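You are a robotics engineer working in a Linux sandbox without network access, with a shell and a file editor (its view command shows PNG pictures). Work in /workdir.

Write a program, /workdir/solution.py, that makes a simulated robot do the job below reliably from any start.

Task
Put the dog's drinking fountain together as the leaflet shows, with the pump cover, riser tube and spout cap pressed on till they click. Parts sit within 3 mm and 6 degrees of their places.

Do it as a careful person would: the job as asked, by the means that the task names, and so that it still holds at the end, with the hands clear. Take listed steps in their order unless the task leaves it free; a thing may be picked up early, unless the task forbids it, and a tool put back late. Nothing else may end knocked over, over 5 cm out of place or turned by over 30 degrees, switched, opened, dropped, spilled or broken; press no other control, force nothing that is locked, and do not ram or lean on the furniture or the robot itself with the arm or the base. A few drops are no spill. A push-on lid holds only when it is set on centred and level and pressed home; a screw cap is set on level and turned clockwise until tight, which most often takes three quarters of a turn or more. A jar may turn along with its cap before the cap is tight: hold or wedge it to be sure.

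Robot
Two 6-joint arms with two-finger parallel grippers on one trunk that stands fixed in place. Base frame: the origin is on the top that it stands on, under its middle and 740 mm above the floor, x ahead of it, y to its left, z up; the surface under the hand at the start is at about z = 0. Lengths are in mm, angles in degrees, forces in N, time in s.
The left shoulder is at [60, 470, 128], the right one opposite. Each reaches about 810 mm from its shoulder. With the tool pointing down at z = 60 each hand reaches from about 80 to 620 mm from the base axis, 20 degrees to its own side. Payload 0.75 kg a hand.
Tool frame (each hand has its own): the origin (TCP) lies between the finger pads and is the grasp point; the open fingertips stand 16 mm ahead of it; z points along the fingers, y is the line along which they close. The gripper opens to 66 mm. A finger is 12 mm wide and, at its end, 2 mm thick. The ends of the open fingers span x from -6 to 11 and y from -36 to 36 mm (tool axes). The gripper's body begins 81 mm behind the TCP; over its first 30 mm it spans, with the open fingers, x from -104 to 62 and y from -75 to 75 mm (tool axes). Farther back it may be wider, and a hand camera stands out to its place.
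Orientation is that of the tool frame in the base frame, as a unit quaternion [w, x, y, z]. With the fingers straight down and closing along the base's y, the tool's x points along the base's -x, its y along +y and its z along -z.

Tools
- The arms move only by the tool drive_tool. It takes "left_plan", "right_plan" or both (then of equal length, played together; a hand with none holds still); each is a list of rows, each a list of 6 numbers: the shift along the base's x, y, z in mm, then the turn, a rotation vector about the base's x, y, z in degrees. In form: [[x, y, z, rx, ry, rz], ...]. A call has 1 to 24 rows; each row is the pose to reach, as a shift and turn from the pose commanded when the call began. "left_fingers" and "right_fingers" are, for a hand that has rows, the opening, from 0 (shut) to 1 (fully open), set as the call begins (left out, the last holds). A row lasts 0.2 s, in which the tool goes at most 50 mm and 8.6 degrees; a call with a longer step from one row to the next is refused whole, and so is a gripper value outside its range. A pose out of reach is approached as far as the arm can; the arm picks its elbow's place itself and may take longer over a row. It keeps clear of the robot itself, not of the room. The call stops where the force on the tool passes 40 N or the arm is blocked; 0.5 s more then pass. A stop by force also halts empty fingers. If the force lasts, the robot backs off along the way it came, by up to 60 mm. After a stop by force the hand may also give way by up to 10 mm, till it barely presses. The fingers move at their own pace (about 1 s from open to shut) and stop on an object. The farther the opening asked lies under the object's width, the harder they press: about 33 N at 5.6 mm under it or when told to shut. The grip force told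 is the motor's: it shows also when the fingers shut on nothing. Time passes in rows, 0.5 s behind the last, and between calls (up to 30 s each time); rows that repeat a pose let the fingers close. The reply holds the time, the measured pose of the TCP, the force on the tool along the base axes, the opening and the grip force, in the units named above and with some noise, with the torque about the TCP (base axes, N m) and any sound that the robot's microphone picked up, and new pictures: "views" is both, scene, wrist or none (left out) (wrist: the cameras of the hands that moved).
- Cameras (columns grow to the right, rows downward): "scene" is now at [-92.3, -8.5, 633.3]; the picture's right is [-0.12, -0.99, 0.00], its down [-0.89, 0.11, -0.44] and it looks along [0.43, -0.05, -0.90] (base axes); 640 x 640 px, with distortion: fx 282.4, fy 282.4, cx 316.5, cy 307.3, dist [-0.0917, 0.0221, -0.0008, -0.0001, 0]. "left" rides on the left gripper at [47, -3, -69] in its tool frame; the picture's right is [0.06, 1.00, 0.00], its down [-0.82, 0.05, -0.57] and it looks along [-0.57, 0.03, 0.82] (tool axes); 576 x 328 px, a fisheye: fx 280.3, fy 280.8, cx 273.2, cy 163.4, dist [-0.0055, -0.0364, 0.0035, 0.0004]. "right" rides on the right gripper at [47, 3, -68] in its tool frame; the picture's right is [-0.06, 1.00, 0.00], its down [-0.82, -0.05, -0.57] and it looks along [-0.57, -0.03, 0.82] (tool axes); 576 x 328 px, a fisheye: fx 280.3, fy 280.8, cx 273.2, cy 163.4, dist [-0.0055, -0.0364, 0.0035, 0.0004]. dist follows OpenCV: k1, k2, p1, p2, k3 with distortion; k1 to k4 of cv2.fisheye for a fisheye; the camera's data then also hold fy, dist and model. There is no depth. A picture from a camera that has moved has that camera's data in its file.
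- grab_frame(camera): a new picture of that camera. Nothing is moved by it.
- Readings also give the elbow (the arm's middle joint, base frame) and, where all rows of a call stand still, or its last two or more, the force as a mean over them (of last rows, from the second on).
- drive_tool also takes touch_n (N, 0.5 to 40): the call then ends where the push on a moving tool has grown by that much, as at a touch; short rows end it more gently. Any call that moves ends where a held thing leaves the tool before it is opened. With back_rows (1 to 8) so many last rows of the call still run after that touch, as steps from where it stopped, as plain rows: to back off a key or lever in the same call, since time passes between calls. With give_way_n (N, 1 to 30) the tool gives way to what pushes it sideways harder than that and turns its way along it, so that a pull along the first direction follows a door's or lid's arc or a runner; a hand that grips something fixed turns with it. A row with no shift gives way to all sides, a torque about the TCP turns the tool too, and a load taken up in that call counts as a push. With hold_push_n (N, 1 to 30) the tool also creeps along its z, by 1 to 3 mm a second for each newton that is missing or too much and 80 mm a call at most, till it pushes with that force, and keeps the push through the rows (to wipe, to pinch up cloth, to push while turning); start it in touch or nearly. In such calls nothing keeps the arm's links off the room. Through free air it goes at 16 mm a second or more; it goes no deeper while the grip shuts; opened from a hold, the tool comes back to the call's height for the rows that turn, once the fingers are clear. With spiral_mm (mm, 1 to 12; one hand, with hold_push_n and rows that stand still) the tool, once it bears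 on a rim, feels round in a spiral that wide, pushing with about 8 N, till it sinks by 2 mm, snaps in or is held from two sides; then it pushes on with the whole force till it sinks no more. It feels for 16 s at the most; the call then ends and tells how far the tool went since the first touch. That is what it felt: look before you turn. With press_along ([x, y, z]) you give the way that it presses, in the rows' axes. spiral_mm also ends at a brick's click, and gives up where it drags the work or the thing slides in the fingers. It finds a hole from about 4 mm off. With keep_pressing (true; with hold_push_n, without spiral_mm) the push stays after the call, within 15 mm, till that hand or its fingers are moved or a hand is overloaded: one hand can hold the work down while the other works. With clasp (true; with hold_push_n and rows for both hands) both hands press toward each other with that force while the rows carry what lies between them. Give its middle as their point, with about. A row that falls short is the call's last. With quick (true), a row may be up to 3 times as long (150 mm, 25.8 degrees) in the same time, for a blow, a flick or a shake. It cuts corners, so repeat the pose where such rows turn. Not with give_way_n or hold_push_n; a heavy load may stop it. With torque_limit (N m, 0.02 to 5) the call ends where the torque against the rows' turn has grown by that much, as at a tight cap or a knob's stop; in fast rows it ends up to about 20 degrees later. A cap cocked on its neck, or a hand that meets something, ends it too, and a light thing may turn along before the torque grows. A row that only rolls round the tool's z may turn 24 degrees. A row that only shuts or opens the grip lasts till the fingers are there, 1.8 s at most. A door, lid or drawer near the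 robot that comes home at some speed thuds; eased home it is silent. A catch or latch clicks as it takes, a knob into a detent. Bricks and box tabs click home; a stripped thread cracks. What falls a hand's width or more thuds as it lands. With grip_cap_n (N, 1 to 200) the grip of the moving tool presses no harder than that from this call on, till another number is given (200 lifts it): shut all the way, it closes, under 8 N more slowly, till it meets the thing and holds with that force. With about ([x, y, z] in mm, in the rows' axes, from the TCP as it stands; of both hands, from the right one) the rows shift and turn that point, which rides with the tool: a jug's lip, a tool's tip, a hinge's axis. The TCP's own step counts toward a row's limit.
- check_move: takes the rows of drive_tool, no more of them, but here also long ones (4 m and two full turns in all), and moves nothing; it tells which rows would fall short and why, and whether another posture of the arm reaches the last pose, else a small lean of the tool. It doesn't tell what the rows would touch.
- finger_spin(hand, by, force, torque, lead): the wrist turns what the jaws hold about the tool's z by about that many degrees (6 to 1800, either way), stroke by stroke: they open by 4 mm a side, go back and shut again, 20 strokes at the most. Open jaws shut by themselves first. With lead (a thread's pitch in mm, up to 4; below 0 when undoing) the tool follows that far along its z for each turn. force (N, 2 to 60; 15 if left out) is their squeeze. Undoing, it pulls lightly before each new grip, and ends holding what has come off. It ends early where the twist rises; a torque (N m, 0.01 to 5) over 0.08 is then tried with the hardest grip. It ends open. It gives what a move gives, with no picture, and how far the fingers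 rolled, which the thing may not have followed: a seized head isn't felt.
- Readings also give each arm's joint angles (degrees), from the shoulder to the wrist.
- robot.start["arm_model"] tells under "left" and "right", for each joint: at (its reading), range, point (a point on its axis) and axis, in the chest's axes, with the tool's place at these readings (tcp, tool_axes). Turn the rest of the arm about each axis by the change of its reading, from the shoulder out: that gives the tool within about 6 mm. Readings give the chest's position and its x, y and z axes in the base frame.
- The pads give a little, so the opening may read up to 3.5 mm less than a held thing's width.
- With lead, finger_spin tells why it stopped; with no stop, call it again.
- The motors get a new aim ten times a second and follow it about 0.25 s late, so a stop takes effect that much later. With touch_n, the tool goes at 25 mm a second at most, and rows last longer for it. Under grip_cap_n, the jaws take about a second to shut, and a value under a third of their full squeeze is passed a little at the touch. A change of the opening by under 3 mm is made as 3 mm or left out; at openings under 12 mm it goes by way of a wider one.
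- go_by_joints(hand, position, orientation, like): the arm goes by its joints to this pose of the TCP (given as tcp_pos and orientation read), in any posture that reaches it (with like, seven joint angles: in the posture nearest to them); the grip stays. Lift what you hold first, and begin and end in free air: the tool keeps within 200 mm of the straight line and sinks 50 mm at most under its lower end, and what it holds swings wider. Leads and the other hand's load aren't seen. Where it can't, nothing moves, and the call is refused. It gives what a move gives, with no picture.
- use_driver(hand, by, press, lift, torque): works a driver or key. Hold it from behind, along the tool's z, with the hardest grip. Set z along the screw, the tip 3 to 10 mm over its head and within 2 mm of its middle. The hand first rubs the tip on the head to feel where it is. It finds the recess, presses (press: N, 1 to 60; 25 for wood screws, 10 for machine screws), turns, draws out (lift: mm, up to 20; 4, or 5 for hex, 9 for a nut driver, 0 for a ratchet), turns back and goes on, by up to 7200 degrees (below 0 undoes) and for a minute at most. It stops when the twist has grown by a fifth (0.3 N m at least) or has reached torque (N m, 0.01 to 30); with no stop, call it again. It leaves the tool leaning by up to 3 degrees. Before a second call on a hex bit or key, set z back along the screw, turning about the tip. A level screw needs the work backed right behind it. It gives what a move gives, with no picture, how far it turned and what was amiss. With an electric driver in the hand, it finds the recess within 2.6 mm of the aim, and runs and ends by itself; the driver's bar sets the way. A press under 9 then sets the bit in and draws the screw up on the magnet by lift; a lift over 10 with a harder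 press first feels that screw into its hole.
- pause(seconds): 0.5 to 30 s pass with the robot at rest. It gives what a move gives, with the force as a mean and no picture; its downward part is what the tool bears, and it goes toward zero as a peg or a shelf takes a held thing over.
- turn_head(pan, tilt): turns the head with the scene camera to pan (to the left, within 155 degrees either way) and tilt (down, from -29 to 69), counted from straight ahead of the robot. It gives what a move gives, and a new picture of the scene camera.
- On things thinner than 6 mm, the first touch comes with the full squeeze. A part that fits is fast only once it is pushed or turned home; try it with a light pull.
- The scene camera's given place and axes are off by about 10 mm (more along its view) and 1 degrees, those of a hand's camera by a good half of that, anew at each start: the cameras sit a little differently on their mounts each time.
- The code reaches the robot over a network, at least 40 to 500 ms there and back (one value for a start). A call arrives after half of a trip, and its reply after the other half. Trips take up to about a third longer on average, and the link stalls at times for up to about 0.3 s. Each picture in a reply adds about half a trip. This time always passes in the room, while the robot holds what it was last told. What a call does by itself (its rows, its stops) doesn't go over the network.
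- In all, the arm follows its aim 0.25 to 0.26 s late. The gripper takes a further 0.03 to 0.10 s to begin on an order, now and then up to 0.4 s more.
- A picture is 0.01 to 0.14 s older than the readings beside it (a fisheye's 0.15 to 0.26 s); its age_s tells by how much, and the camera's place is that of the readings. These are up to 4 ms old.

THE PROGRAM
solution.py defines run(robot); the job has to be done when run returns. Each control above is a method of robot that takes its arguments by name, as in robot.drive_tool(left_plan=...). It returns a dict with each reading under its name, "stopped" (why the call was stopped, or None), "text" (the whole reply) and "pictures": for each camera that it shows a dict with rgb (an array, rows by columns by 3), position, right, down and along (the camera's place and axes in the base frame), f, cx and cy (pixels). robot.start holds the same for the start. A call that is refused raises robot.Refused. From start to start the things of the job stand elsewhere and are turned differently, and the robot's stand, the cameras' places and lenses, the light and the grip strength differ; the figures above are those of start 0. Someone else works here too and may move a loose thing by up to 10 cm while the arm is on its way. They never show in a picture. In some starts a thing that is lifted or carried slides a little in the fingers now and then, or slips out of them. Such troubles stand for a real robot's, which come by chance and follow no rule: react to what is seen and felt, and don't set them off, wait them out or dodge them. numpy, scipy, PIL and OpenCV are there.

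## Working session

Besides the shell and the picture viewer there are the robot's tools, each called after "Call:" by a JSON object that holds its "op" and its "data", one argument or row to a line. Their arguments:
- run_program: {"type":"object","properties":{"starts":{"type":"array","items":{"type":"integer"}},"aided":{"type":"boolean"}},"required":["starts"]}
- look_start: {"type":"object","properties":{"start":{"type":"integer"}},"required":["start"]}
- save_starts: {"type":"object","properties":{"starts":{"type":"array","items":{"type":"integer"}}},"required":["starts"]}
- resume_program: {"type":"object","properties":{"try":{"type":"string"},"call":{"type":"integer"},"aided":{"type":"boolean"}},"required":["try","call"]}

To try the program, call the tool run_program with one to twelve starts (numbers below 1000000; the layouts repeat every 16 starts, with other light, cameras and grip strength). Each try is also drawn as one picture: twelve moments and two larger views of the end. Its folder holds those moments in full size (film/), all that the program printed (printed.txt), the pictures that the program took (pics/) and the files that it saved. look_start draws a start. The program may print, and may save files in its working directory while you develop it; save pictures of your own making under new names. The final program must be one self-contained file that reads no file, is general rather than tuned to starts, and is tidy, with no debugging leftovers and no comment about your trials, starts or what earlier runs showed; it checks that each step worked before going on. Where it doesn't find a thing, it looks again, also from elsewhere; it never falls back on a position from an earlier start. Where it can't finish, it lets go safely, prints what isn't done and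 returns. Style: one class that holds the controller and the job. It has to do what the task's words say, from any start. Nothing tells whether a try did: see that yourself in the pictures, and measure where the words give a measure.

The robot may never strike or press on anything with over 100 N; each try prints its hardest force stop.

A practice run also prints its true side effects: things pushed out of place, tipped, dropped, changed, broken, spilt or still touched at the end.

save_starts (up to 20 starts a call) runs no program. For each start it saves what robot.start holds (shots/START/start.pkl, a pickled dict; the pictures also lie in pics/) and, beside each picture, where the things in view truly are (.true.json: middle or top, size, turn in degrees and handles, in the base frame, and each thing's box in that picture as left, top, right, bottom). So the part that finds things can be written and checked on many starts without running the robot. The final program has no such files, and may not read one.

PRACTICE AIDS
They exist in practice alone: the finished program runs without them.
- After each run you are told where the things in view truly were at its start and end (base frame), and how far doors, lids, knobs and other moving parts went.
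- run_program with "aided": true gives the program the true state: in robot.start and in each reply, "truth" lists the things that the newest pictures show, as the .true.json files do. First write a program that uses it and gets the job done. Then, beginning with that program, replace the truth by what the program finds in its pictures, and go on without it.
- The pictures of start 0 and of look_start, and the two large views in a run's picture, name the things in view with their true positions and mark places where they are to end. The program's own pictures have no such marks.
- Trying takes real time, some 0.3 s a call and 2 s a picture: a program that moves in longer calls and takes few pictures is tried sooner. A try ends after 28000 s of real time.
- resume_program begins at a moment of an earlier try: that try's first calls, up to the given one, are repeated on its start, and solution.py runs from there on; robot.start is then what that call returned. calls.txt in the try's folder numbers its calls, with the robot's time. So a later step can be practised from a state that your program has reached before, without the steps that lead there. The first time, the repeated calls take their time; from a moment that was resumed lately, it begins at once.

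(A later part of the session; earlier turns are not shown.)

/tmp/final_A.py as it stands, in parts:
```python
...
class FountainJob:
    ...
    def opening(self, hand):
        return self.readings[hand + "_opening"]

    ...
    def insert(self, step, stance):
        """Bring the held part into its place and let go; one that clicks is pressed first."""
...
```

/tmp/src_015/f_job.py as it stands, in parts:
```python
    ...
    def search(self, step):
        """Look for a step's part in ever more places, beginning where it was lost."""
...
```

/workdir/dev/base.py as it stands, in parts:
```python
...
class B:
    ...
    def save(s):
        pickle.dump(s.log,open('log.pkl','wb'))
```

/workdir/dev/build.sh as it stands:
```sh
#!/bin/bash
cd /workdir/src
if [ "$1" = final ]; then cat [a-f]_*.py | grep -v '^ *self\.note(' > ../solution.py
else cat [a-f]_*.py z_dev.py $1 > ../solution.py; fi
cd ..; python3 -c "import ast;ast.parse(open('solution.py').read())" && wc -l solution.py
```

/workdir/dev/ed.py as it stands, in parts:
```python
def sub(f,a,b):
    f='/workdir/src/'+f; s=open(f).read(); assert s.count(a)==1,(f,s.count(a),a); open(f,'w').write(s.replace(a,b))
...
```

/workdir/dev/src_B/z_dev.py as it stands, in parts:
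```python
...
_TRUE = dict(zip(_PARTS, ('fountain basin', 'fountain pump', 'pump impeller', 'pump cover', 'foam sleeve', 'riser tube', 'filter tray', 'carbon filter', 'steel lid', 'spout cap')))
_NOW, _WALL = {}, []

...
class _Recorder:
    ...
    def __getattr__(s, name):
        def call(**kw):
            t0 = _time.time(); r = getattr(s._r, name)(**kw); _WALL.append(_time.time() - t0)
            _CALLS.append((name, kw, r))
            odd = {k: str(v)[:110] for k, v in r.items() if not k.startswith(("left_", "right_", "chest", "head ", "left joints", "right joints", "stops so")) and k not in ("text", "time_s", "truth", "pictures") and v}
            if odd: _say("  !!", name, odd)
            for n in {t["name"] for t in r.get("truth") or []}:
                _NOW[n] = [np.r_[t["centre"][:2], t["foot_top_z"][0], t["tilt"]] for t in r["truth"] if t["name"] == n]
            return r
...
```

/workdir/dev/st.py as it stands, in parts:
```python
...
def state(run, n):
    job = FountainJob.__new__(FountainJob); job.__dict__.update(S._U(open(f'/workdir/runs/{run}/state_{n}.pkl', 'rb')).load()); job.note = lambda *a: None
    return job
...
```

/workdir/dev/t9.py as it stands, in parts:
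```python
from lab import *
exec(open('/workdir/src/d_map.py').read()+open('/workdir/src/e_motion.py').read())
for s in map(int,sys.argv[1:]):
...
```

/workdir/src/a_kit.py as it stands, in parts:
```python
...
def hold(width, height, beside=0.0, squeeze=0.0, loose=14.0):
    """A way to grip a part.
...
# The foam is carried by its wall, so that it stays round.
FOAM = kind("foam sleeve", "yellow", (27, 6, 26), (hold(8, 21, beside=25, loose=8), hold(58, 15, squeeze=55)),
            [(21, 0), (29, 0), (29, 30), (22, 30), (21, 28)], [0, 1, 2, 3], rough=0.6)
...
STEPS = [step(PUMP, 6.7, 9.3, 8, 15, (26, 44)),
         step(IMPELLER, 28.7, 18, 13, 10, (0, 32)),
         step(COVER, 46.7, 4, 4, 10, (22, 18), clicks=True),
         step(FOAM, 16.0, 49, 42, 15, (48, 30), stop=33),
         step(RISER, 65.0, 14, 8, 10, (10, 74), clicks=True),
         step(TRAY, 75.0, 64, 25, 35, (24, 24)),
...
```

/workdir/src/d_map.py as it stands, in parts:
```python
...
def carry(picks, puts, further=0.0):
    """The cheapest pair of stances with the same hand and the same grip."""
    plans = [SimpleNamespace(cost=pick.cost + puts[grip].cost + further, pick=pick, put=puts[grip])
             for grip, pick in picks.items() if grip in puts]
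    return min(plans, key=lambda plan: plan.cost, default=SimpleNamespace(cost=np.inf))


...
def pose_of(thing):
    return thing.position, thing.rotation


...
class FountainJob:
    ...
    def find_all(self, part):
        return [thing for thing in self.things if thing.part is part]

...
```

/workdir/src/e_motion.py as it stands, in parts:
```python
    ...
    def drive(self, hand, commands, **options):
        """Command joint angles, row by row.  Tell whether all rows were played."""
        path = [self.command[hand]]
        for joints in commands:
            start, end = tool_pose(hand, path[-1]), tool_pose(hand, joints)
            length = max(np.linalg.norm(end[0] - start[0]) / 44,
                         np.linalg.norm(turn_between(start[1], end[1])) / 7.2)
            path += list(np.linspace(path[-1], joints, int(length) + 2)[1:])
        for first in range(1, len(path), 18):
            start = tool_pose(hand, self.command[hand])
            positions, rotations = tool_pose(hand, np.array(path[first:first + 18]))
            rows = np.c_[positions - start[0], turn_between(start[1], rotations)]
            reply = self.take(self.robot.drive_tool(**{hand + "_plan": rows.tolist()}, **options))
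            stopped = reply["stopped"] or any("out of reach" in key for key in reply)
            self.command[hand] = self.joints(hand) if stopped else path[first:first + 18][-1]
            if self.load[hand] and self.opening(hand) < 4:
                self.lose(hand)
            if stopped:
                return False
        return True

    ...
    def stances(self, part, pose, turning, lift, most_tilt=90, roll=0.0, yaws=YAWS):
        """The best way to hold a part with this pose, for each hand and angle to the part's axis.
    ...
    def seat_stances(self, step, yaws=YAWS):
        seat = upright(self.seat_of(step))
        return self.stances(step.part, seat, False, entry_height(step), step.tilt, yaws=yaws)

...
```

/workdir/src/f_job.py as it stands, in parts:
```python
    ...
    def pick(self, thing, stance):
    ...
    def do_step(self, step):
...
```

```bash
cd /workdir; python3 - <<'EOF'
import sys; sys.path.insert(0,'dev')
from ed import sub, between
sub('a_kit.py','(hold(8, 21, beside=25, loose=8), hold(58, 15, squeeze=55)),','(hold(7, 21, beside=25, loose=9), hold(58, 15, squeeze=55)),')
sub('e_motion.py','self.opening(hand) < 4:','self.opening(hand) < 1:')
sub('z_dev.py','''            t0 = _time.time(); r =''','''            if len(_CALLS) >= _CAP[0]: raise OverflowError("call cap")
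            t0 = _time.time(); r =''')
sub('z_dev.py','_NOW, _WALL = {}, []','_NOW, _WALL, _CAP = {}, [], [1100]')
EOF
dev/build.sh; mkdir -p /tmp/devsol; cp solution.py /tmp/devsol/solution.py; cp dev/final_A.py solution.py; cat dev/st.py
```

```text
2032 solution.py
"""Helpers: load a run's log and states with the current solution's code."""
import sys, os, pickle, glob, numpy as np
os.chdir('/tmp'); sys.path.insert(0, '/tmp/devsol'); sys.path.insert(0, '/workdir/dev')
import solution as S
from solution import *
def log(run): return pickle.load(open(f'/workdir/runs/{run}/log.pkl', 'rb'))
def state(run, n):
    job = FountainJob.__new__(FountainJob); job.__dict__.update(S._U(open(f'/workdir/runs/{run}/state_{n}.pkl', 'rb')).load()); job.note = lambda *a: None
    return job
def states(run): return sorted(int(f.split('_')[-1][:-4]) for f in glob.glob(f'/workdir/runs/{run}/state_*.pkl'))
def at(job, L, n):
    job.readings = dict(L[0])
    for c in L[1][:n]: job.readings.update(c[2])
    return L[1][n - 1][2]
def true(L, n, name):
    for c in L[1][:n][::-1]:
        t = [np.r_[t['centre'][:2], t['foot_top_z'][0], t['tilt'], t['yaw']] for t in c[2].get('truth') or [] if name in t['name']]
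        if t: return t
```

```bash
cd /workdir; cat > /tmp/t_side.py <<'EOF'
import sys; sys.path.insert(0,'/workdir/dev')
from st import *
import re
for d in sorted(glob.glob('/workdir/runs/030_*'))+sorted(glob.glob('/workdir/runs/021_*')):
    m=re.search(r'state (\d+) foam',open(d+'/mylog.txt').read())
    if not m: continue
    run=os.path.basename(d); job=state(run,int(m[1])); out=[]
    for b in (25,-25,0):
        FOAM.holds[False].beside=b
        th=job.find_all(FOAM)[0]
        p=carry(job.stances(FOAM,pose_of(th),False,40),job.seat_stances(STEPS[3]))
        out.append((b,round(float(p.cost),1),p.pick.hand[0] if np.isfinite(p.cost) else '-',float(p.pick.tilt) if np.isfinite(p.cost) else None))
    print(run,int(run.split('start')[1])%16,out,flush=True)
EOF
timeout 550 python3 /tmp/t_side.py
```

```text
030_start2002 2 [(25, 3.5, 'r', 0.0), (-25, 6.8, 'r', 5.0), (0, 6.0, 'r', 15.0)]
030_start2101 5 [(25, 3.4, 'r', 5.0), (-25, 3.5, 'r', 0.0), (0, 6.1, 'r', 10.0)]
030_start3055 15 [(25, 10.4, 'l', -15.0), (-25, 10.7, 'l', -15.0), (0, 3.8, 'l', 15.0)]
030_start4000 0 [(25, 0.1, 'l', 0.0), (-25, 0.1, 'l', 0.0), (0, 0.1, 'l', 0.0)]
030_start4101 5 [(25, 24.8, 'r', -5.0), (-25, 22.1, 'r', -5.0), (0, 21.5, 'r', -5.0)]
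030_start4202 10 [(25, 3.2, 'l', 5.0), (-25, 2.5, 'l', 5.0), (0, 1.9, 'l', 10.0)]
030_start4303 15 [(25, 10.7, 'l', -15.0), (-25, 10.5, 'l', -15.0), (0, 3.8, 'l', 15.0)]
030_start4404 4 [(25, 10.8, 'l', -15.0), (-25, 10.6, 'l', -15.0), (0, 12.6, 'l', -15.0)]
030_start4505 9 [(25, 0.9, 'r', 0.0), (-25, 2.7, 'r', 5.0), (0, 1.7, 'r', 10.0)]
030_start4606 14 [(25, 0.3, 'r', 0.0), (-25, 0.3, 'l', 0.0), (0, 0.8, 'l', 5.0)]
021_start2004 4 [(25, 10.5, 'l', -15.0), (-25, 10.6, 'l', -15.0), (0, 12.6, 'l', -15.0)]
021_start2101 5 [(25, 3.2, 'r', 5.0), (-25, 3.4, 'r', 0.0), (0, 5.8, 'r', 10.0)]
021_start2203 11 [(25, 0.7, 'l', 0.0), (-25, 0.1, 'l', 0.0), (0, 0.8, 'l', 5.0)]
021_start2307 3 [(25, 5.4, 'l', -10.0), (-25, 4.3, 'l', -10.0), (0, 3.8, 'l', 15.0)]
021_start2409 9 [(25, 1.3, 'r', 0.0), (-25, 2.7, 'r', 5.0), (0, 1.7, 'r', 10.0)]
021_start2512 0 [(25, 0.1, 'l', 0.0), (-25, 0.2, 'l', 0.0), (0, 0.8, 'l', 5.0)]
021_start2618 10 [(25, 3.2, 'l', 5.0), (-25, 2.7, 'l', 5.0), (0, 1.9, 'l', 10.0)]
021_start2721 1 [(25, 2.5, 'l', 5.0), (-25, 2.5, 'l', 5.0), (0, 1.7, 'l', 10.0)]
021_start2830 14 [(25, 0.0, 'r', 0.0), (-25, 0.3, 'r', 0.0), (0, 0.1, 'r', 0.0)]
021_start2941 13 [(25, 5.1, 'l', -10.0), (-25, 5.1, 'l', -10.0), (0, 3.8, 'l', 15.0)]
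021_start3055 15 [(25, 10.4, 'l', -15.0), (-25, 10.7, 'l', -15.0), (0, 3.8, 'l', 15.0)]
```

```bash
cd /workdir; cat > /tmp/x_foam.py <<'EOF'

_RESUME = ("030_start4303", 208)
_CAP[0] = 110


def _MAIN(job):
    job.do_step(STEPS[3])
EOF
dev/build.sh /tmp/x_foam.py
```

```text
2039 solution.py
```

Call:
{"op": "resume_program", "data": {
  "try": "030_start4303",
  "call": 208,
  "aided": true
}}

```text
start 4303: the program ran to its end; ended at 562 s after 110 calls; force stops 0; side effects: none; picture: runs/032_start4303/film.png
truly, at the start (base frame, mm): fountain basin middle [285.0, -90.0, 52.0], turned -90.0 degrees; fountain pump middle [251.0, 97.0, 22.0], turned 116.0 degrees; pump impeller middle [144.0, 213.0, 16.0], turned 12.0 degrees; foam sleeve middle [414.0, 127.0, 15.0], turned -54.0 degrees; filter tray middle [497.0, 307.0, 12.0], turned -160.0 degrees; carbon filter middle [109.0, -80.0, 9.0], turned -179.0 degrees; carbon filter middle [221.0, -267.0, 9.0], turned 72.0 degrees; steel lid middle [359.0, -491.0, 10.0], turned -157.0 degrees; pump cover middle [435.0, -94.0, 16.0], turned 145.0 degrees; riser tube middle [358.0, -229.0, 37.0], turned -79.0 degrees; spout cap middle [137.0, 91.0, 13.0], turned -34.0 degrees; leaflet middle [589.0, -102.0, 133.0], turned -94.0 degrees
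truly, at the end (base frame, mm): fountain basin middle [285.0, -90.0, 52.0], turned -90.0 degrees; fountain pump middle [285.0, -90.0, 29.0], turned 121.0 degrees; foam sleeve middle [51.0, -246.0, 15.0], turned -155.0 degrees; filter tray middle [497.0, 307.0, 12.0], turned -160.0 degrees; carbon filter middle [109.0, -80.0, 9.0], turned -179.0 degrees; carbon filter middle [221.0, -267.0, 9.0], turned 72.0 degrees; steel lid middle [359.0, -491.0, 10.0], turned -157.0 degrees; pump cover middle [285.0, -90.0, 63.0], turned 39.0 degrees; riser tube middle [358.0, -229.0, 37.0], turned -79.0 degrees; spout cap middle [137.0, 91.0, 13.0], turned -34.0 degrees
Trouble with the foam sleeve: the foam sleeve has slid in the fingers.
Trouble with the foam sleeve: the foam sleeve is not where it was.
st()}, **options))
                      ~~~~~~~~~~~~~~~~~~~~~^^^^^^^^^^^^^^^^^^^^^^^^^^^^^^^^^^^^^^^^^^^^^^
  File "solution.py", line 1952, in call
    if len(_CALLS) >= _CAP[0]: raise OverflowError("call cap")
                               ^^^^^^^^^^^^^^^^^^^^^^^^^^^^^^^
OverflowError: call cap
```

```bash
cd /workdir; cp dev/final_A.py solution.py; cut -c1-230 runs/032_start4303/mylog.txt; ls runs/032_start4303/pics
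```

```text
[0] plan foam sleeve left tilts 0.0 0.0 yaws 315 290 roll 0.0 cost 3.27 relay [168.  32.   0.] lean 0
[17] grip [-1.1  0.7 -2.5] 3.1
[19] load unseen (np.float64(0.16), np.float64(0.5882352941176471))
[23] load unseen (np.float64(0.21694915254237288), np.float64(0.5625))
[35] plan foam sleeve right tilts -5.0 -5.0 yaws 160 60 roll 0.0 cost 2.33 
[51] grip [-0.1 -1.8 -1.6] 3.4
[53] load unseen (np.float64(0.2364341085271318), np.float64(0.26666666666666666))
[61] load sup 0.4 chi 10.27 SLID [-5.2  0.9 -1.5] [-1.7  0.7]
[70] aimed [ 0.9 -1.4 56.9] true [ 6.  4. 57.  6.] Fz 11.5 true-est [5.4 5.4 0.3]
[71] down [ 0.9 -1.  55.6] true [ 6.  4. 56.  8.] Fz 15.6
[73] down [ 2.7 -0.2 52.4] true [ 7.  5. 53.  9.] Fz 19.2
[75] down [ 4.2 -2.7 42.5] true [ 9.  3. 45.  6.] Fz 16.5
[78] load sup 0.41 chi 7.24 SLID [ -2.7   0.2 -10.7] [-2.5  0. ]
[78] MISHAP the foam sleeve has slid in the fingers
[79] load sup 0.4 chi 6.64 SLID [ -2.    0.1 -10. ] [-4.4  0.2]
[90] load sup 0.46 chi 62.5 SLID [  5.   -1.9 -25.2] [-4.8 -1. ]
[97] load unseen (np.float64(0.22448979591836735), np.float64(0.3548387096774194))
[107] observe foam sleeve UNSEEN
[107] MISHAP the foam sleeve is not where it was
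Traceback (most recent call last):
  File "solution.py", line 2028, in run
    _MAIN(job)
    ~~~~~^^^^^
  File "solution.py", line 2039, in _MAIN
    job.do_step(STEPS[3])
    ~~~~~~~~~~~^^^^^^^^^^
  File "solution.py", line 1882, in do_step
    self.recover()
    ~~~~~~~~~~~~^^
  File "solution.py", line 1873, in recover
    self.locate_fountain()
    ~~~~~~~~~~~~~~~~~~~~^^
  File "solution.py", line 1585, in locate_fountain
    known, shot = basin.position, self.view_fountain()
                                  ~~~~~~~~~~~~~~~~~~^^
  File "solution.py", line 1573, in view_fountain
    for shot in self.look_at(top.position * [1, 1, 0] + 90 * UP, 220, hands):
                ~~~~~~~~~~~~^^^^^^^^^^^^^^^^^^^^^^^^^^^^^^^^^^^^^^^^^^^^^^^^
  File "solution.py", line 1374, in look_at
    self.travel(best.hand, best.pose)
    ~~~~~~~~~~~^^^^^^^^^^^^^^^^^^^^^^
  File "solution.py", line 1341, in travel
    self.go_over(hand, pose)
    ~~~~~~~~~~~~^^^^^^^^^^^^
  File "solution.py", line 1316, in go_over
    done = done and self.swing(hand, corner)
                    ~~~~~~~~~~^^^^^^^^^^^^^^
  File "solution.py", line 1128, in swing
    return self.follow(hand, start + (0.4 * even + 0.3 * (1 - np.cos(np.pi * even))) * (end - start))
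           ~~~~~~~~~~~^^^^^^^^^^^^^^^^^^^^^^^^^^^^^^^^^^^^^^^^^^^^^^^^^^^^^^^^^^^^^^^^^^^^^^^^^^^^^^^
  File "solution.py", line 1102, in follow
    done = self.drive(hand, commands + commands[-1:])
  File "solution.py", line 1072, in drive
    reply = self.take(self.robot.drive_tool(**{hand + "_plan": rows.tolist()}, **options))
                      ~~~~~~~~~~~~~~~~~~~~~^^^^^^^^^^^^^^^^^^^^^^^^^^^^^^^^^^^^^^^^^^^^^^
  File "solution.py", line 1952, in call
    if len(_CALLS) >= _CAP[0]: raise OverflowError("call cap")
                               ^^^^^^^^^^^^^^^^^^^^^^^^^^^^^^^
OverflowError: call cap
[110] cpu 11.33 time 562.2
244_right.json
244_right.png
252_left.json
252_left.png
257_left.json
257_left.png
265_left.json
265_left.png
269_left.json
269_left.png
282_left.json
282_left.png
290_right.json
290_right.png
296_right.json
296_right.png
301_right.json
301_right.png
306_right.json
306_right.png
310_right.json
310_right.png
328_right.json
328_right.png
329_right.json
329_right.png
339_left.json
339_left.png
340_right.json
340_right.png
348_right.json
348_right.png
359_right.json
359_right.png
```

```bash
cd /workdir/runs/032_start4303/pics; python3 -c "
from PIL import Image
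n=['257_left','265_left','269_left','301_right','306_right','310_right','328_right','340_right']
W=Image.new('RGB',(576*3,328*3))
for i,k in enumerate(n): W.paste(Image.open(k+'.png'),(576*(i%3),328*(i//3)))
W.save('/tmp/wall1.png')"
```

```text
(no output)
```

View /tmp/wall1.png

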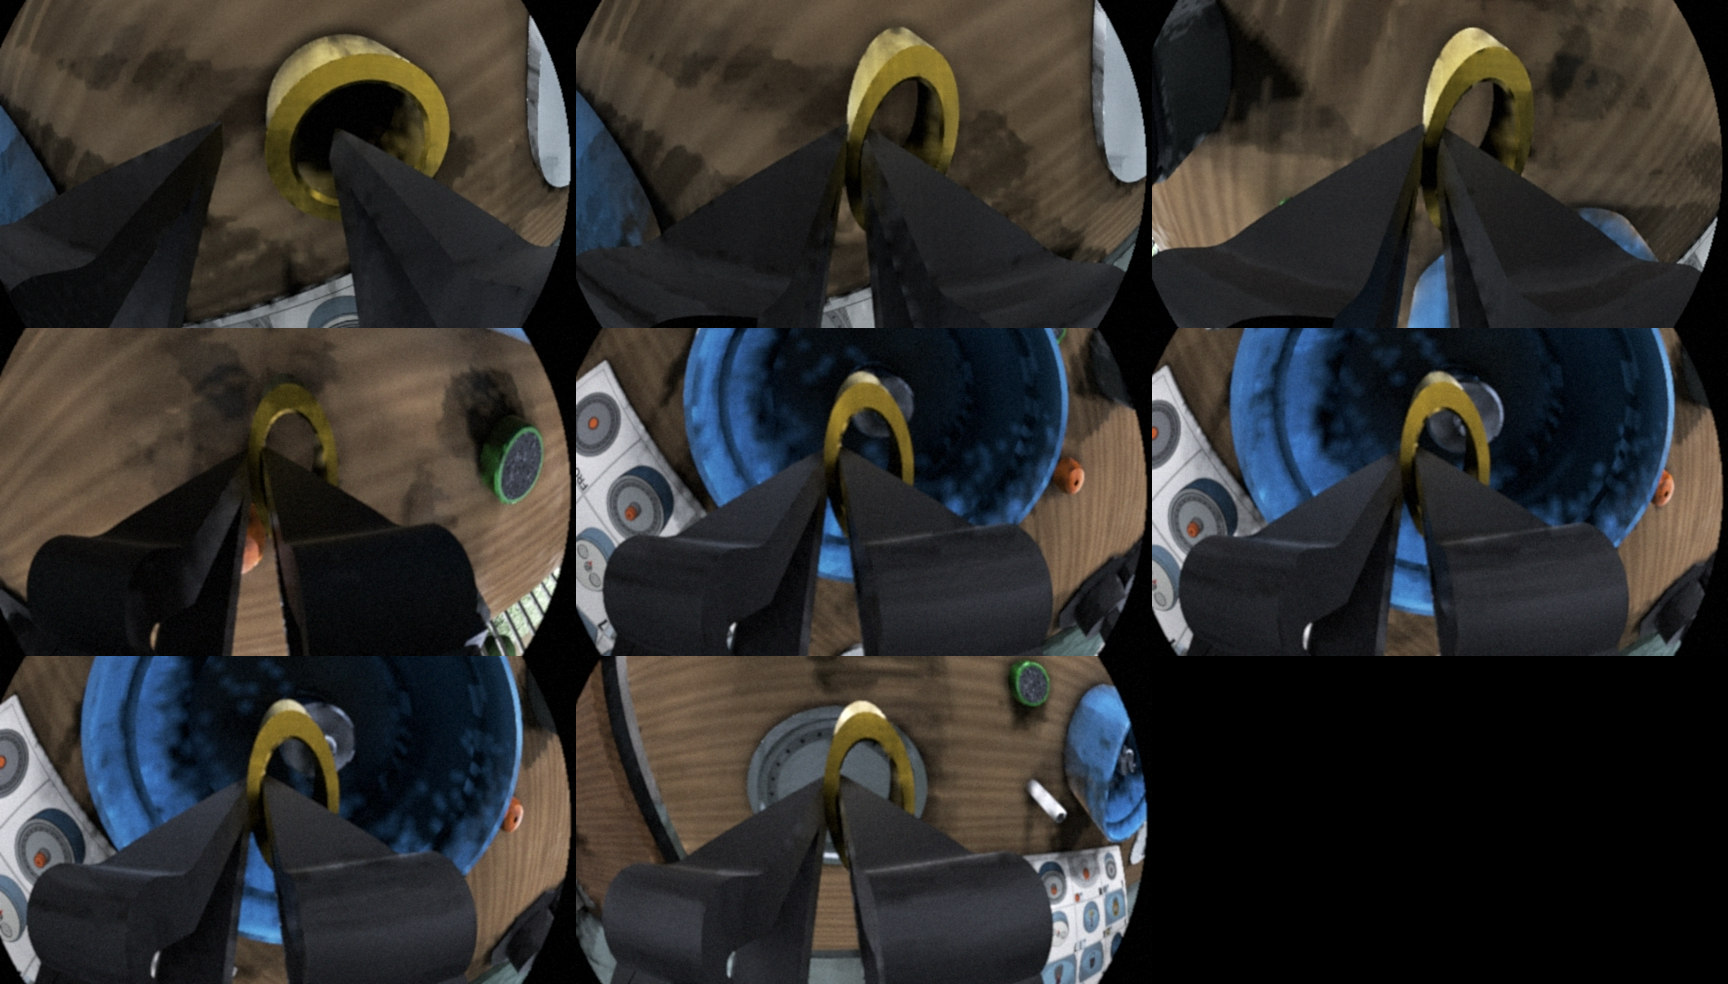

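```bash
cd /workdir; mkdir -p dev/src_wall; cp src/* dev/src_wall/; cp src/z_dev.py /tmp/z_dev_cap.py; cp dev/src_B/* src/; cp /tmp/z_dev_cap.py src/z_dev.py; diff -rq src dev/src_B
for d in runs/02[2-9]_*; do echo "== $d $(grep -o 'squeeze=5[0-9.]*' $d/solution.py | head -1)"; sed -n '/^_RESUME = (/,$p' $d/solution.py | grep -n "squeeze\|pause" | cut -c1-140; grep -E "grip|MISHAP|placed|held|lift" $d/mylog.txt | grep -v '!!' | cut -c1-110 | head -24; done
```

```text
Files src/z_dev.py and dev/src_B/z_dev.py differ
== runs/022_start3055 squeeze=54.5
[16] grip [-2.1  0.3  0.5] 55.0
[42] placed foam sleeve [ 2.2 -2.  -1.4] lean 0.67 sup 0.56 col 0.17 true [ 0. -1. 31.  8.]
[63] placed foam sleeve UNSEEN col 0.57 true [0. 1. 0. 0.]
== runs/023_start2101 squeeze=54.5
[5] MISHAP the foam sleeve is not where it was
[46] grip [-0.  -3.2 -3.9] 52.9
[54] MISHAP the foam sleeve has slid in the fingers
[84] grip [ 0.2 -0.2  1.1] 52.9
[91] MISHAP the foam sleeve slipped out of the fingers
[143] grip [-1.8 -0.9 -2.9] 54.8
[152] MISHAP the foam sleeve has slid in the fingers
[180] grip [ 0.7  2.6 -0.2] 54.0
[204] placed foam sleeve [-2.2  0.6  1.4] lean 5.67 sup 0.64 col 0.73 true [1. 1. 0. 0.]
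[222] placed foam sleeve [ 0.6 -1.4  1.7] lean 4.34 sup 0.78 col 0.62 true [1. 1. 0. 0.]
== runs/024_start2101 squeeze=54.5
33:    if opening == FOAM.squeeze:
[5] MISHAP the foam sleeve is not where it was
== runs/025_start2101 squeeze=53.3
[5] MISHAP the foam sleeve is not where it was
[48] grip [-0.  -1.  -0.9] 52.7
[74] placed foam sleeve [-0.2  2.6  0.5] lean 5.13 sup 0.82 col 0.91 true [1. 1. 0. 0.]
[94] placed foam sleeve [-1.   0.   2.4] lean 0.87 sup 0.83 col 0.81 true [1. 0. 0. 0.]
== runs/026_start3055 squeeze=53.3
[17] grip [ 1.9 -1.7  0.1] 54.1
[23] MISHAP the foam sleeve slipped out of the fingers
[78] grip [-0.7  0.3 -0.6] 51.8
[89] MISHAP the foam sleeve has slid in the fingers
[121] grip [-0.5 -0.1 -0.7] 52.5
[164] placed foam sleeve UNSEEN col 0.55 true [-2.  1. 30. 11.]
[183] placed foam sleeve [-0.9  0.9  0.3] lean 1.56 sup 0.93 col 0.62 true [0. 1. 0. 0.]
== runs/027_start2409 squeeze=53.3
[13] grip [-0.4  0.4  0.7] 54.0
[37] placed foam sleeve [-0.2 -1.7 -0.6] lean 1.0 sup 0.81 col 0.75 true [-1. -1.  0.  0.]
== runs/028_start3055 squeeze=53.3
21:                job.take(job.robot.pause(seconds=2.5))
41:    if opening == FOAM.squeeze:
== runs/029_start3055 squeeze=53.3
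19:            job.take(job.robot.pause(seconds=0.5))
38:    if opening == FOAM.squeeze:
```

```bash
cd /workdir; for d in runs/024_* runs/028_* runs/029_*; do echo "== $d"; sed -n '/^_RESUME = (/,$p' $d/solution.py | tail -50 | cut -c1-150;  grep -v '!!' $d/mylog.txt | cut -c1-170 | head -40; done; grep -o "squeeze=5[0-9.]*" dev/final_A.py runs/021_start2409/solution.py
```

```text
== runs/024_start2101
_RESUME = ("021_start2101", 292)


class _Stop(Exception):
    pass


def _foam(job):
    return _NOW["foam sleeve"][0]


def _cycles(job, hand, part, low):
    for rep in range(7):
        for ask in (55.5, 54.0, 52.0, 49.0):
            _set(job, hand, ask)
            o = job.opening(hand); z0 = job.tool(hand)[0][2]
            job.line(hand, raised(low, 25), 10)
            shot = job.look(hand)
            f = _foam(job); up = job.tool(hand)[0][2] - z0
            load = SimpleNamespace(part=part, pose=job._pose, gripped=job._pose); job.load[hand] = load
            fit = fit_outline(shot, part, relative(job.mount[hand], load.pose), job.screens(shot, load), 4.0, np.diag(np.array([2.5, 2.5, 5.0, 3.0, 3.
            job.load[hand] = None
            _say("CYCLE", ask, "open", o, job.opening(hand), "F", job.readings[hand + "_grip_force"], "hand up", up, "foam", f, "sup", fit and fit.sup
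            job.descend(hand, low, FINGERTIPS, 0.5, 0.5)
            _set(job, hand, 66)
    raise _Stop()


_set = FountainJob.set_fingers


def _new_set(job, hand, opening):
    if opening == FOAM.squeeze:
        thing = job.find_all(FOAM)[-1]; job.forget(thing)
        position, rotation = relative(job.tool(hand), pose_of(thing))
        job._pose = position * [1, 0, 1], spin(1, np.degrees(np.arctan2(rotation[0, 2], rotation[2, 2])))
        _cycles(job, hand, FOAM, job.tool(hand))
    return _set(job, hand, opening)


FountainJob.set_fingers = _new_set


def _MAIN(job):
    job.do_step(STEPS[3])
[0] plan foam sleeve right tilts 10.0 10.0 yaws 60 60 roll 0.0 cost 10.73 
[5] observe foam sleeve UNSEEN
[5] MISHAP the foam sleeve is not where it was
[21] inspect [457.8 -26.6   0. ] foam sleeve mid [442.3 -72.9  29.1] lean 91.18 head -12.43 true [435.2 -97.1   0.    0. ] [((4.2), 90, -15)]
[35] inspect [436. -88.   0.] foam sleeve mid [434.7 -99.1  15. ] lean 0.0 head 0.0 true [435.2 -97.1   0.    0. ] [((14.2), 180, 0), ((13.1), 0, 0)]
[35] plan foam sleeve right tilts 10.0 10.0 yaws 170 60 roll 0.0 cost 6.11 
[48] CYCLE 55.5 open 52.9 55.4 F 0.4 hand up 22.01 foam [ 436. -100.    1.    0.] sup 0.2
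[57] CYCLE 54.0 open 54.3 54.3 F 0.5 hand up 29.43 foam [ 437. -100.   29.    1.] sup 0.55
[68] CYCLE 52.0 open 52.1 52.1 F 1.2 hand up 22.81 foam [ 436. -100.   22.    1.] sup 0.42
[79] CYCLE 49.0 open 49.4 49.4 F 1.1 hand up 23.62 foam [ 437. -100.   23.    1.] sup 0.35
[88] CYCLE 55.5 open 54.3 54.5 F 1.5 hand up 22.24 foam [ 438. -101.   21.    1.] sup 0.55
[98] CYCLE 54.0 open 54.3 54.3 F 0.6 hand up 26.51 foam [ 439. -100.   26.    0.] sup 0.62
[107] CYCLE 52.0 open 52.1 52.4 F 1.4 hand up 26.91 foam [439. -99.  27.   0.] sup 0.41
[118] CYCLE 49.0 open 49.4 49.4 F 1.0 hand up 26.82 foam [ 439. -100.   26.    0.] sup 0.34
[130] CYCLE 55.5 open 54.5 54.5 F 0.9 hand up 21.14 foam [439. -99.  20.   0.] sup 0.5
[139] CYCLE 54.0 open 53.7 53.7 F 1.0 hand up 23.34 foam [440. -99.  23.   1.] sup 0.52
[150] CYCLE 52.0 open 52.1 52.1 F 0.6 hand up 4.61 foam [ 440. -100.    5.    0.] sup 0.45
[155] CYCLE 49.0 open 49.4 49.4 F 0.6 hand up 19.55 foam [ 439. -101.   19.    1.] sup 0.3
[163] CYCLE 55.5 open 54.5 54.5 F 0.6 hand up 27.64 foam [441. -99.  28.   0.] sup 0.57
[173] CYCLE 54.0 open 54.3 54.3 F 1.0 hand up 24.24 foam [ 441. -101.   23.    1.] sup 0.51
[182] CYCLE 52.0 open 52.4 52.1 F 0.8 hand up 26.86 foam [ 440. -100.   26.    1.] sup 0.44
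[193] CYCLE 49.0 open 49.4 49.4 F 1.9 hand up 23.7 foam [ 441. -101.   18.    2.] sup 0.31
[203] CYCLE 55.5 open 54.3 54.3 F 0.0 hand up 27.62 foam [ 441. -102.   27.    1.] sup 0.55
[215] CYCLE 54.0 open 54.5 54.3 F 0.0 hand up 26.5 foam [ 442. -100.   26.    0.] sup 0.55
[226] CYCLE 52.0 open 52.1 52.1 F 0.4 hand up 26.06 foam [ 442. -100.   26.    1.] sup 0.39
[237] CYCLE 49.0 open 49.4 49.4 F 1.0 hand up 27.7 foam [ 443. -100.   27.    0.] sup 0.35
[250] CYCLE 55.5 open 54.3 54.3 F 1.1 hand up 27.89 foam [ 443. -100.   28.    0.] sup 0.51
[262] CYCLE 54.0 open 53.7 54.0 F 1.1 hand up 22.23 foam [ 444. -100.   21.    0.] sup 0.46
[271] CYCLE 52.0 open 52.1 52.1 F 0.5 hand up 0.3 foam [ 441. -102.    0.    0.] sup 0.36
[275] CYCLE 49.0 open 49.4 49.4 F 0.9 hand up 28.65 foam [ 443. -100.   28.    1.] sup 0.37
[284] CYCLE 55.5 open 54.0 53.7 F 0.6 hand up 26.64 foam [ 442. -100.   26.    0.] sup 0.51
[294] CYCLE 54.0 open 54.3 54.3 F 1.2 hand up 21.56 foam [ 443. -101.   20.    1.] sup 0.47
[303] CYCLE 52.0 open 52.1 52.1 F 0.1 hand up 23.53 foam [ 442. -102.   23.    1.] sup 0.43
[313] CYCLE 49.0 open 49.4 49.4 F 1.0 hand up 22.02 foam [ 441. -102.   21.    1.] sup 0.29
Traceback (most recent call last):
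  File "solution.py", line 2010, in run
    _MAIN(job)
    ~~~~~^^^^^
  File "solution.py", line 2060, in _MAIN
    job.do_step(STEPS[3])
== runs/028_start3055
class _Stop(Exception):
    pass


def _foam(job):
    return _NOW["foam sleeve"][0]


def _cycles(job, hand, part, low):
    rng = np.random.default_rng(1)
    for rep in range(8):
        for mode in ("now", "wait", "two"):
            if mode == "two":
                _set(job, hand, 59.5)
            done = _set(job, hand, 55.0)
            seq = [(job.opening(hand), job.readings[hand + "_grip_force"])]
            if mode == "wait":
                job.take(job.robot.pause(seconds=2.5))
                seq.append((job.opening(hand), job.readings[hand + "_grip_force"]))
            here = job.tool(hand)
            job.line(hand, raised(here, 25), 10)
            seq.append((job.opening(hand), job.readings[hand + "_grip_force"]))
            f = _foam(job); up = job.tool(hand)[0][2] - here[0][2]
            _say("CYCLE", mode, done, seq, "hand up", up, "foam", f)
            job.line(hand, raised(low, 1), 10)
            _set(job, hand, 66)
            f = _foam(job)
            if rep == 0 and mode == "now":
                off = low[0] - np.r_[f[:2], 0]
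            job.line(hand, (np.r_[f[:2], 0] + off + low[1][:, 1] * rng.choice([-2.5, 2.5]), low[1]), 10)
    raise _Stop()


_set = FountainJob.set_fingers


def _new_set(job, hand, opening):
    if opening == FOAM.squeeze:
        thing = job.find_all(FOAM)[-1]; job.forget(thing)
        position, rotation = relative(job.tool(hand), pose_of(thing))
        job._pose = position * [1, 0, 1], spin(1, np.degrees(np.arctan2(rotation[0, 2], rotation[2, 2])))
        _cycles(job, hand, FOAM, job.tool(hand))
    return _set(job, hand, opening)


FountainJob.set_fingers = _new_set


def _MAIN(job):
    job.do_step(STEPS[3])
[0] plan foam sleeve left tilts 15.0 15.0 yaws 315 290 roll 0.0 cost 6.06 
[18] CYCLE now False [(53.8, 1.1), (53.8, 1.1)] hand up 19.77 foam [414. 128.  20.   0.]
[24] CYCLE wait False [(53.1, 1.5), (53.1, 0.0), (53.1, 1.0)] hand up 20.86 foam [414. 126.  21.   0.]
[30] CYCLE two False [(53.8, 1.5), (53.8, 1.2)] hand up 19.76 foam [415. 128.  20.   0.]
[35] CYCLE now False [(55.4, 0.2), (53.8, 0.4)] hand up 20.87 foam [414. 128.  21.   0.]
[41] CYCLE wait False [(53.1, 0.8), (53.1, 0.9), (53.1, 1.0)] hand up 20.56 foam [415. 128.  20.   0.]
[47] CYCLE two False [(55.7, 0.0), (55.0, 1.7)] hand up 20.57 foam [412. 126.   5.   0.]
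[52] CYCLE now False [(53.4, 0.4), (53.4, 0.7)] hand up 19.97 foam [416. 125.  20.   0.]
[58] CYCLE wait False [(55.7, 0.5), (54.1, 1.0), (54.1, 1.3)] hand up 18.97 foam [417. 127.  19.   0.]
[64] CYCLE two True [(54.7, 5.2), (53.8, 1.5)] hand up 23.85 foam [415. 129.  23.   0.]
[69] CYCLE now True [(54.7, 6.3), (53.8, 0.6)] hand up 24.69 foam [416. 124.  24.   0.]
[75] CYCLE wait False [(53.4, 2.1), (53.4, 1.6), (53.4, 1.9)] hand up 21.37 foam [409. 125.  21.   0.]
[81] CYCLE two False [(55.7, 0.1), (54.4, 0.6)] hand up 20.97 foam [414. 128.  21.   0.]
[86] CYCLE now True [(53.4, 1.5), (55.0, 0.1)] hand up 23.32 foam [411. 124.   0.   0.]
[92] CYCLE wait True [(55.0, 0.0), (55.0, 0.1), (55.0, 0.1)] hand up 18.79 foam [401. 115.  -4.  90.]
[98] CYCLE two True [(55.0, 0.0), (55.0, 0.1)] hand up 22.25 foam [401. 115.  -3.  90.]
[103] CYCLE now True [(55.0, 0.1), (55.0, 0.0)] hand up 21.75 foam [401. 115.  -3.  90.]
[109] CYCLE wait True [(55.0, 0.0), (55.0, 0.1), (55.0, 0.1)] hand up 22.25 foam [401. 115.  -3.  90.]
[115] CYCLE two True [(55.0, 0.0), (55.0, 0.0)] hand up 20.95 foam [401. 115.  -3.  90.]
[120] CYCLE now True [(55.0, 0.0), (55.0, 0.1)] hand up 20.57 foam [401. 115.  -3.  90.]
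[126] CYCLE wait True [(55.0, 0.1), (55.0, 0.0), (55.0, 0.0)] hand up 22.94 foam [401. 115.  -4.  90.]
[132] CYCLE two True [(55.0, 0.0), (55.0, 0.0)] hand up 24.12 foam [401. 115.  -4.  90.]
[137] CYCLE now True [(55.0, 0.1), (55.0, 0.0)] hand up 22.94 foam [401. 115.  -4.  90.]
[143] CYCLE wait True [(55.0, 0.1), (55.0, 0.1), (55.0, 0.0)] hand up 23.84 foam [401. 115.  -4.  90.]
[149] CYCLE two True [(55.0, 0.0), (55.0, 0.1)] hand up 22.83 foam [401. 115.  -3.  90.]
Traceback (most recent call last):
  File "solution.py", line 2011, in run
    _MAIN(job)
    ~~~~~^^^^^
  File "solution.py", line 2069, in _MAIN
    job.do_step(STEPS[3])
    ~~~~~~~~~~~^^^^^^^^^^
  File "solution.py", line 1868, in do_step
    if self.fit_part(step):
       ~~~~~~~~~~~~~^^^^^^
  File "solution.py", line 1822, in fit_part
    self.pick(thing, plan.pick)
    ~~~~~~~~~^^^^^^^^^^^^^^^^^^
  File "solution.py", line 1652, in pick
    self.set_fingers(hand, part.squeeze)
== runs/029_start3055
_RESUME = ("021_start3055", 196)


class _Stop(Exception):
    pass


def _foam(job):
    return _NOW["foam sleeve"][0]


def _cycles(job, hand, part, low):
    rng = np.random.default_rng(2)
    off = low[0] - np.r_[_foam(job)[:2], 0]
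    for rep in range(26):
        done = _set(job, hand, 55.0); t0 = job.readings["time_s"]
        seq = [(0.0, job.opening(hand), job.readings[hand + "_grip_force"])]
        for k in range(4):
            job.take(job.robot.pause(seconds=0.5))
            seq.append((round(job.readings["time_s"] - t0, 1), job.opening(hand), job.readings[hand + "_grip_force"]))
        here = job.tool(hand)
        job.line(hand, raised(here, 16), 10)
        seq.append((job.opening(hand), job.readings[hand + "_grip_force"]))
        f = _foam(job); up = job.tool(hand)[0][2] - here[0][2]
        _say("CYCLE", done, seq, "hand up", up, "foam", f)
        if f[2] > up - 4:
            job.line(hand, raised(low, 1), 10)
        _set(job, hand, 66)
        f = _foam(job)
        job.line(hand, (np.r_[f[:2], 0] + off + low[1][:, 1] * rng.choice([-1.5, 1.5]), low[1]), 10)
    raise _Stop()


_set = FountainJob.set_fingers


def _new_set(job, hand, opening):
    if opening == FOAM.squeeze:
        thing = job.find_all(FOAM)[-1]; job.forget(thing)
        position, rotation = relative(job.tool(hand), pose_of(thing))
        job._pose = position * [1, 0, 1], spin(1, np.degrees(np.arctan2(rotation[0, 2], rotation[2, 2])))
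        _cycles(job, hand, FOAM, job.tool(hand))
    return _set(job, hand, opening)


FountainJob.set_fingers = _new_set


def _MAIN(job):
    job.do_step(STEPS[3])
[0] plan foam sleeve left tilts 15.0 15.0 yaws 315 290 roll 0.0 cost 6.06 
[22] CYCLE False [(0.0, 53.8, 0.7), (1.2, 53.8, 1.0), (2.4, 53.8, 0.7), (3.6, 53.8, 1.2), (4.7, 53.8, 0.2), (53.8, 0.6)] hand up 10.99 foam [414. 128.  11.   0.]
[31] CYCLE False [(0.0, 56.0, 0.0), (1.1, 53.4, 0.7), (2.3, 53.4, 0.7), (3.5, 53.4, 0.7), (4.6, 53.4, 0.8), (53.4, 0.4)] hand up 10.69 foam [416. 130.  11.   0.]
[40] CYCLE False [(0.0, 53.8, 0.0), (1.2, 53.8, 0.5), (2.4, 53.8, 1.3), (3.6, 53.8, 0.9), (4.7, 53.8, 0.5), (53.8, 0.2)] hand up 11.69 foam [415. 128.  12.   0.]
[49] CYCLE False [(0.0, 55.7, 0.2), (1.1, 54.1, 1.3), (2.3, 54.1, 0.5), (3.5, 54.1, 0.5), (4.6, 54.1, 0.8), (54.1, 0.7)] hand up 11.59 foam [413. 127.  11.   0.]
[58] CYCLE False [(0.0, 53.1, 0.8), (1.1, 53.8, 1.2), (2.3, 53.4, 1.1), (3.5, 53.4, 0.5), (4.7, 53.4, 1.0), (53.4, 0.8)] hand up 10.4 foam [412. 129.  11.   0.]
[67] CYCLE False [(0.0, 55.4, 0.0), (1.1, 54.7, 0.3), (2.3, 55.0, 0.1), (3.5, 55.0, 0.9), (4.6, 55.0, 1.3), (55.0, 0.3)] hand up 11.2 foam [415. 125.  11.   0.]
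[76] CYCLE False [(0.0, 53.4, 0.4), (1.2, 53.4, 0.4), (2.4, 53.4, 0.9), (3.5, 53.4, 0.3), (4.7, 53.4, 0.6), (53.4, 1.0)] hand up 11.9 foam [413. 131.  12.   0.]
[85] CYCLE False [(0.0, 53.8, 0.4), (1.2, 53.8, 0.7), (2.3, 53.8, 0.7), (3.5, 53.8, 0.3), (4.7, 53.8, 0.3), (53.8, 0.2)] hand up 12.79 foam [418. 126.  13.   1.]
[94] CYCLE False [(0.0, 56.0, 0.1), (1.1, 53.4, 1.1), (2.3, 53.4, 0.8), (3.5, 53.4, 0.5), (4.6, 53.4, 1.4), (53.4, 0.5)] hand up 12.78 foam [415. 126.  13.   0.]
[103] CYCLE False [(0.0, 53.8, 0.3), (1.2, 53.8, 0.9), (2.4, 53.8, 0.9), (3.5, 53.8, 0.7), (4.7, 53.8, 0.4), (53.8, 0.6)] hand up 13.17 foam [411. 127.  13.   0.]
[112] CYCLE False [(0.0, 53.8, 0.6), (1.1, 53.8, 1.2), (2.3, 53.8, 0.9), (3.5, 53.8, 0.6), (4.7, 53.8, 0.4), (53.8, 0.4)] hand up 11.7 foam [417. 129.  11.   1.]
[121] CYCLE False [(0.0, 55.4, 0.1), (1.2, 54.1, 0.7), (2.3, 54.1, 1.2), (3.5, 54.1, 0.5), (4.7, 54.1, 1.2), (54.1, 1.2)] hand up 11.58 foam [417. 130.  12.   0.]
[130] CYCLE False [(0.0, 55.7, 0.0), (1.2, 54.4, 1.6), (2.3, 54.4, 1.8), (3.5, 54.4, 1.5), (4.7, 54.1, 0.2), (54.1, 0.6)] hand up 12.69 foam [416. 131.  12.   0.]
[139] CYCLE False [(0.0, 53.4, 1.3), (1.1, 53.4, 1.1), (2.3, 53.4, 1.0), (3.5, 53.4, 1.6), (4.7, 53.4, 1.2), (53.4, 0.8)] hand up 12.18 foam [416. 129.  12.   0.]
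[148] CYCLE False [(0.0, 55.4, 0.1), (1.2, 54.7, 0.0), (2.3, 55.0, 1.4), (3.5, 55.0, 1.0), (4.7, 55.0, 1.1), (55.0, 0.7)] hand up 10.79 foam [415. 128.  10.   0.]
[157] CYCLE False [(0.0, 53.4, 0.9), (1.2, 53.4, 0.5), (2.3, 53.4, 0.9), (3.5, 53.4, 0.7), (4.7, 53.4, 0.9), (53.4, 0.6)] hand up 12.29 foam [415. 131.  12.   0.]
[166] CYCLE False [(0.0, 56.0, 0.1), (1.1, 53.4, 1.3), (2.3, 53.4, 1.2), (3.5, 53.4, 1.3), (4.7, 53.4, 0.6), (53.4, 1.2)] hand up 11.69 foam [417. 125.  11.   0.]
[175] CYCLE False [(0.0, 55.4, 0.1), (1.1, 54.4, 1.3), (2.3, 54.1, 0.8), (3.5, 54.1, 0.3), (4.6, 54.1, 0.0), (54.1, 0.9)] hand up 11.6 foam [413. 130.  11.   0.]
[184] CYCLE False [(0.0, 55.7, 0.1), (1.1, 54.7, 0.1), (2.3, 55.0, 0.8), (3.5, 55.0, 0.4), (4.7, 55.0, 0.3), (55.0, 0.1)] hand up 11.89 foam [413. 130.  12.   0.]
[193] CYCLE True [(0.0, 53.8, 1.0), (1.1, 53.8, 1.1), (2.3, 53.8, 0.5), (3.5, 53.8, 1.0), (4.7, 53.8, 1.0), (53.8, 1.0)] hand up 10.4 foam [415. 125.  10.   1.]
[202] CYCLE True [(0.0, 56.0, 8.3), (1.2, 53.4, 1.4), (2.4, 53.8, 1.5), (3.5, 53.8, 1.5), (4.7, 53.4, 1.4), (53.4, 1.2)] hand up 15.64 foam [417. 129.  15.   0.]
[211] CYCLE False [(0.0, 56.3, 0.0), (1.2, 53.4, 0.9), (2.4, 53.4, 0.7), (3.5, 53.4, 0.9), (4.7, 53.4, 0.6), (53.4, 0.6)] hand up 11.39 foam [415. 128.  12.   0.]
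[220] CYCLE False [(0.0, 53.8, 1.1), (1.2, 53.8, 1.0), (2.4, 53.8, 0.9), (3.5, 53.8, 1.2), (4.7, 53.8, 0.4), (53.8, 0.6)] hand up 12.28 foam [415. 130.  12.   0.]
[229] CYCLE False [(0.0, 55.7, 0.0), (1.1, 54.4, 1.7), (2.3, 54.4, 1.1), (3.5, 54.4, 1.4), (4.7, 54.4, 1.7), (54.4, 1.3)] hand up 11.29 foam [413. 129.  11.   0.]
[238] CYCLE False [(0.0, 55.7, 0.4), (1.2, 54.1, 0.8), (2.3, 54.1, 1.2), (3.5, 54.1, 0.6), (4.7, 54.1, 0.7), (54.1, 1.4)] hand up 11.7 foam [416. 126.  11.   0.]
[247] CYCLE False [(0.0, 53.8, 1.2), (1.2, 53.8, 1.1), (2.4, 53.8, 0.6), (3.6, 53.8, 0.9), (4.7, 53.8, 1.0), (53.8, 0.9)] hand up 11.69 foam [415. 129.  12.   0.]
Traceback (most recent call last):
  File "solution.py", line 2011, in run
    _MAIN(job)
    ~~~~~^^^^^
  File "solution.py", line 2066, in _MAIN
    job.do_step(STEPS[3])
    ~~~~~~~~~~~^^^^^^^^^^
  File "solution.py", line 1868, in do_step
    if self.fit_part(step):
       ~~~~~~~~~~~~~^^^^^^
  File "solution.py", line 1822, in fit_part
    self.pick(thing, plan.pick)
    ~~~~~~~~~^^^^^^^^^^^^^^^^^^
dev/final_A.py:squeeze=55.5
runs/021_start2409/solution.py:squeeze=55.5
```

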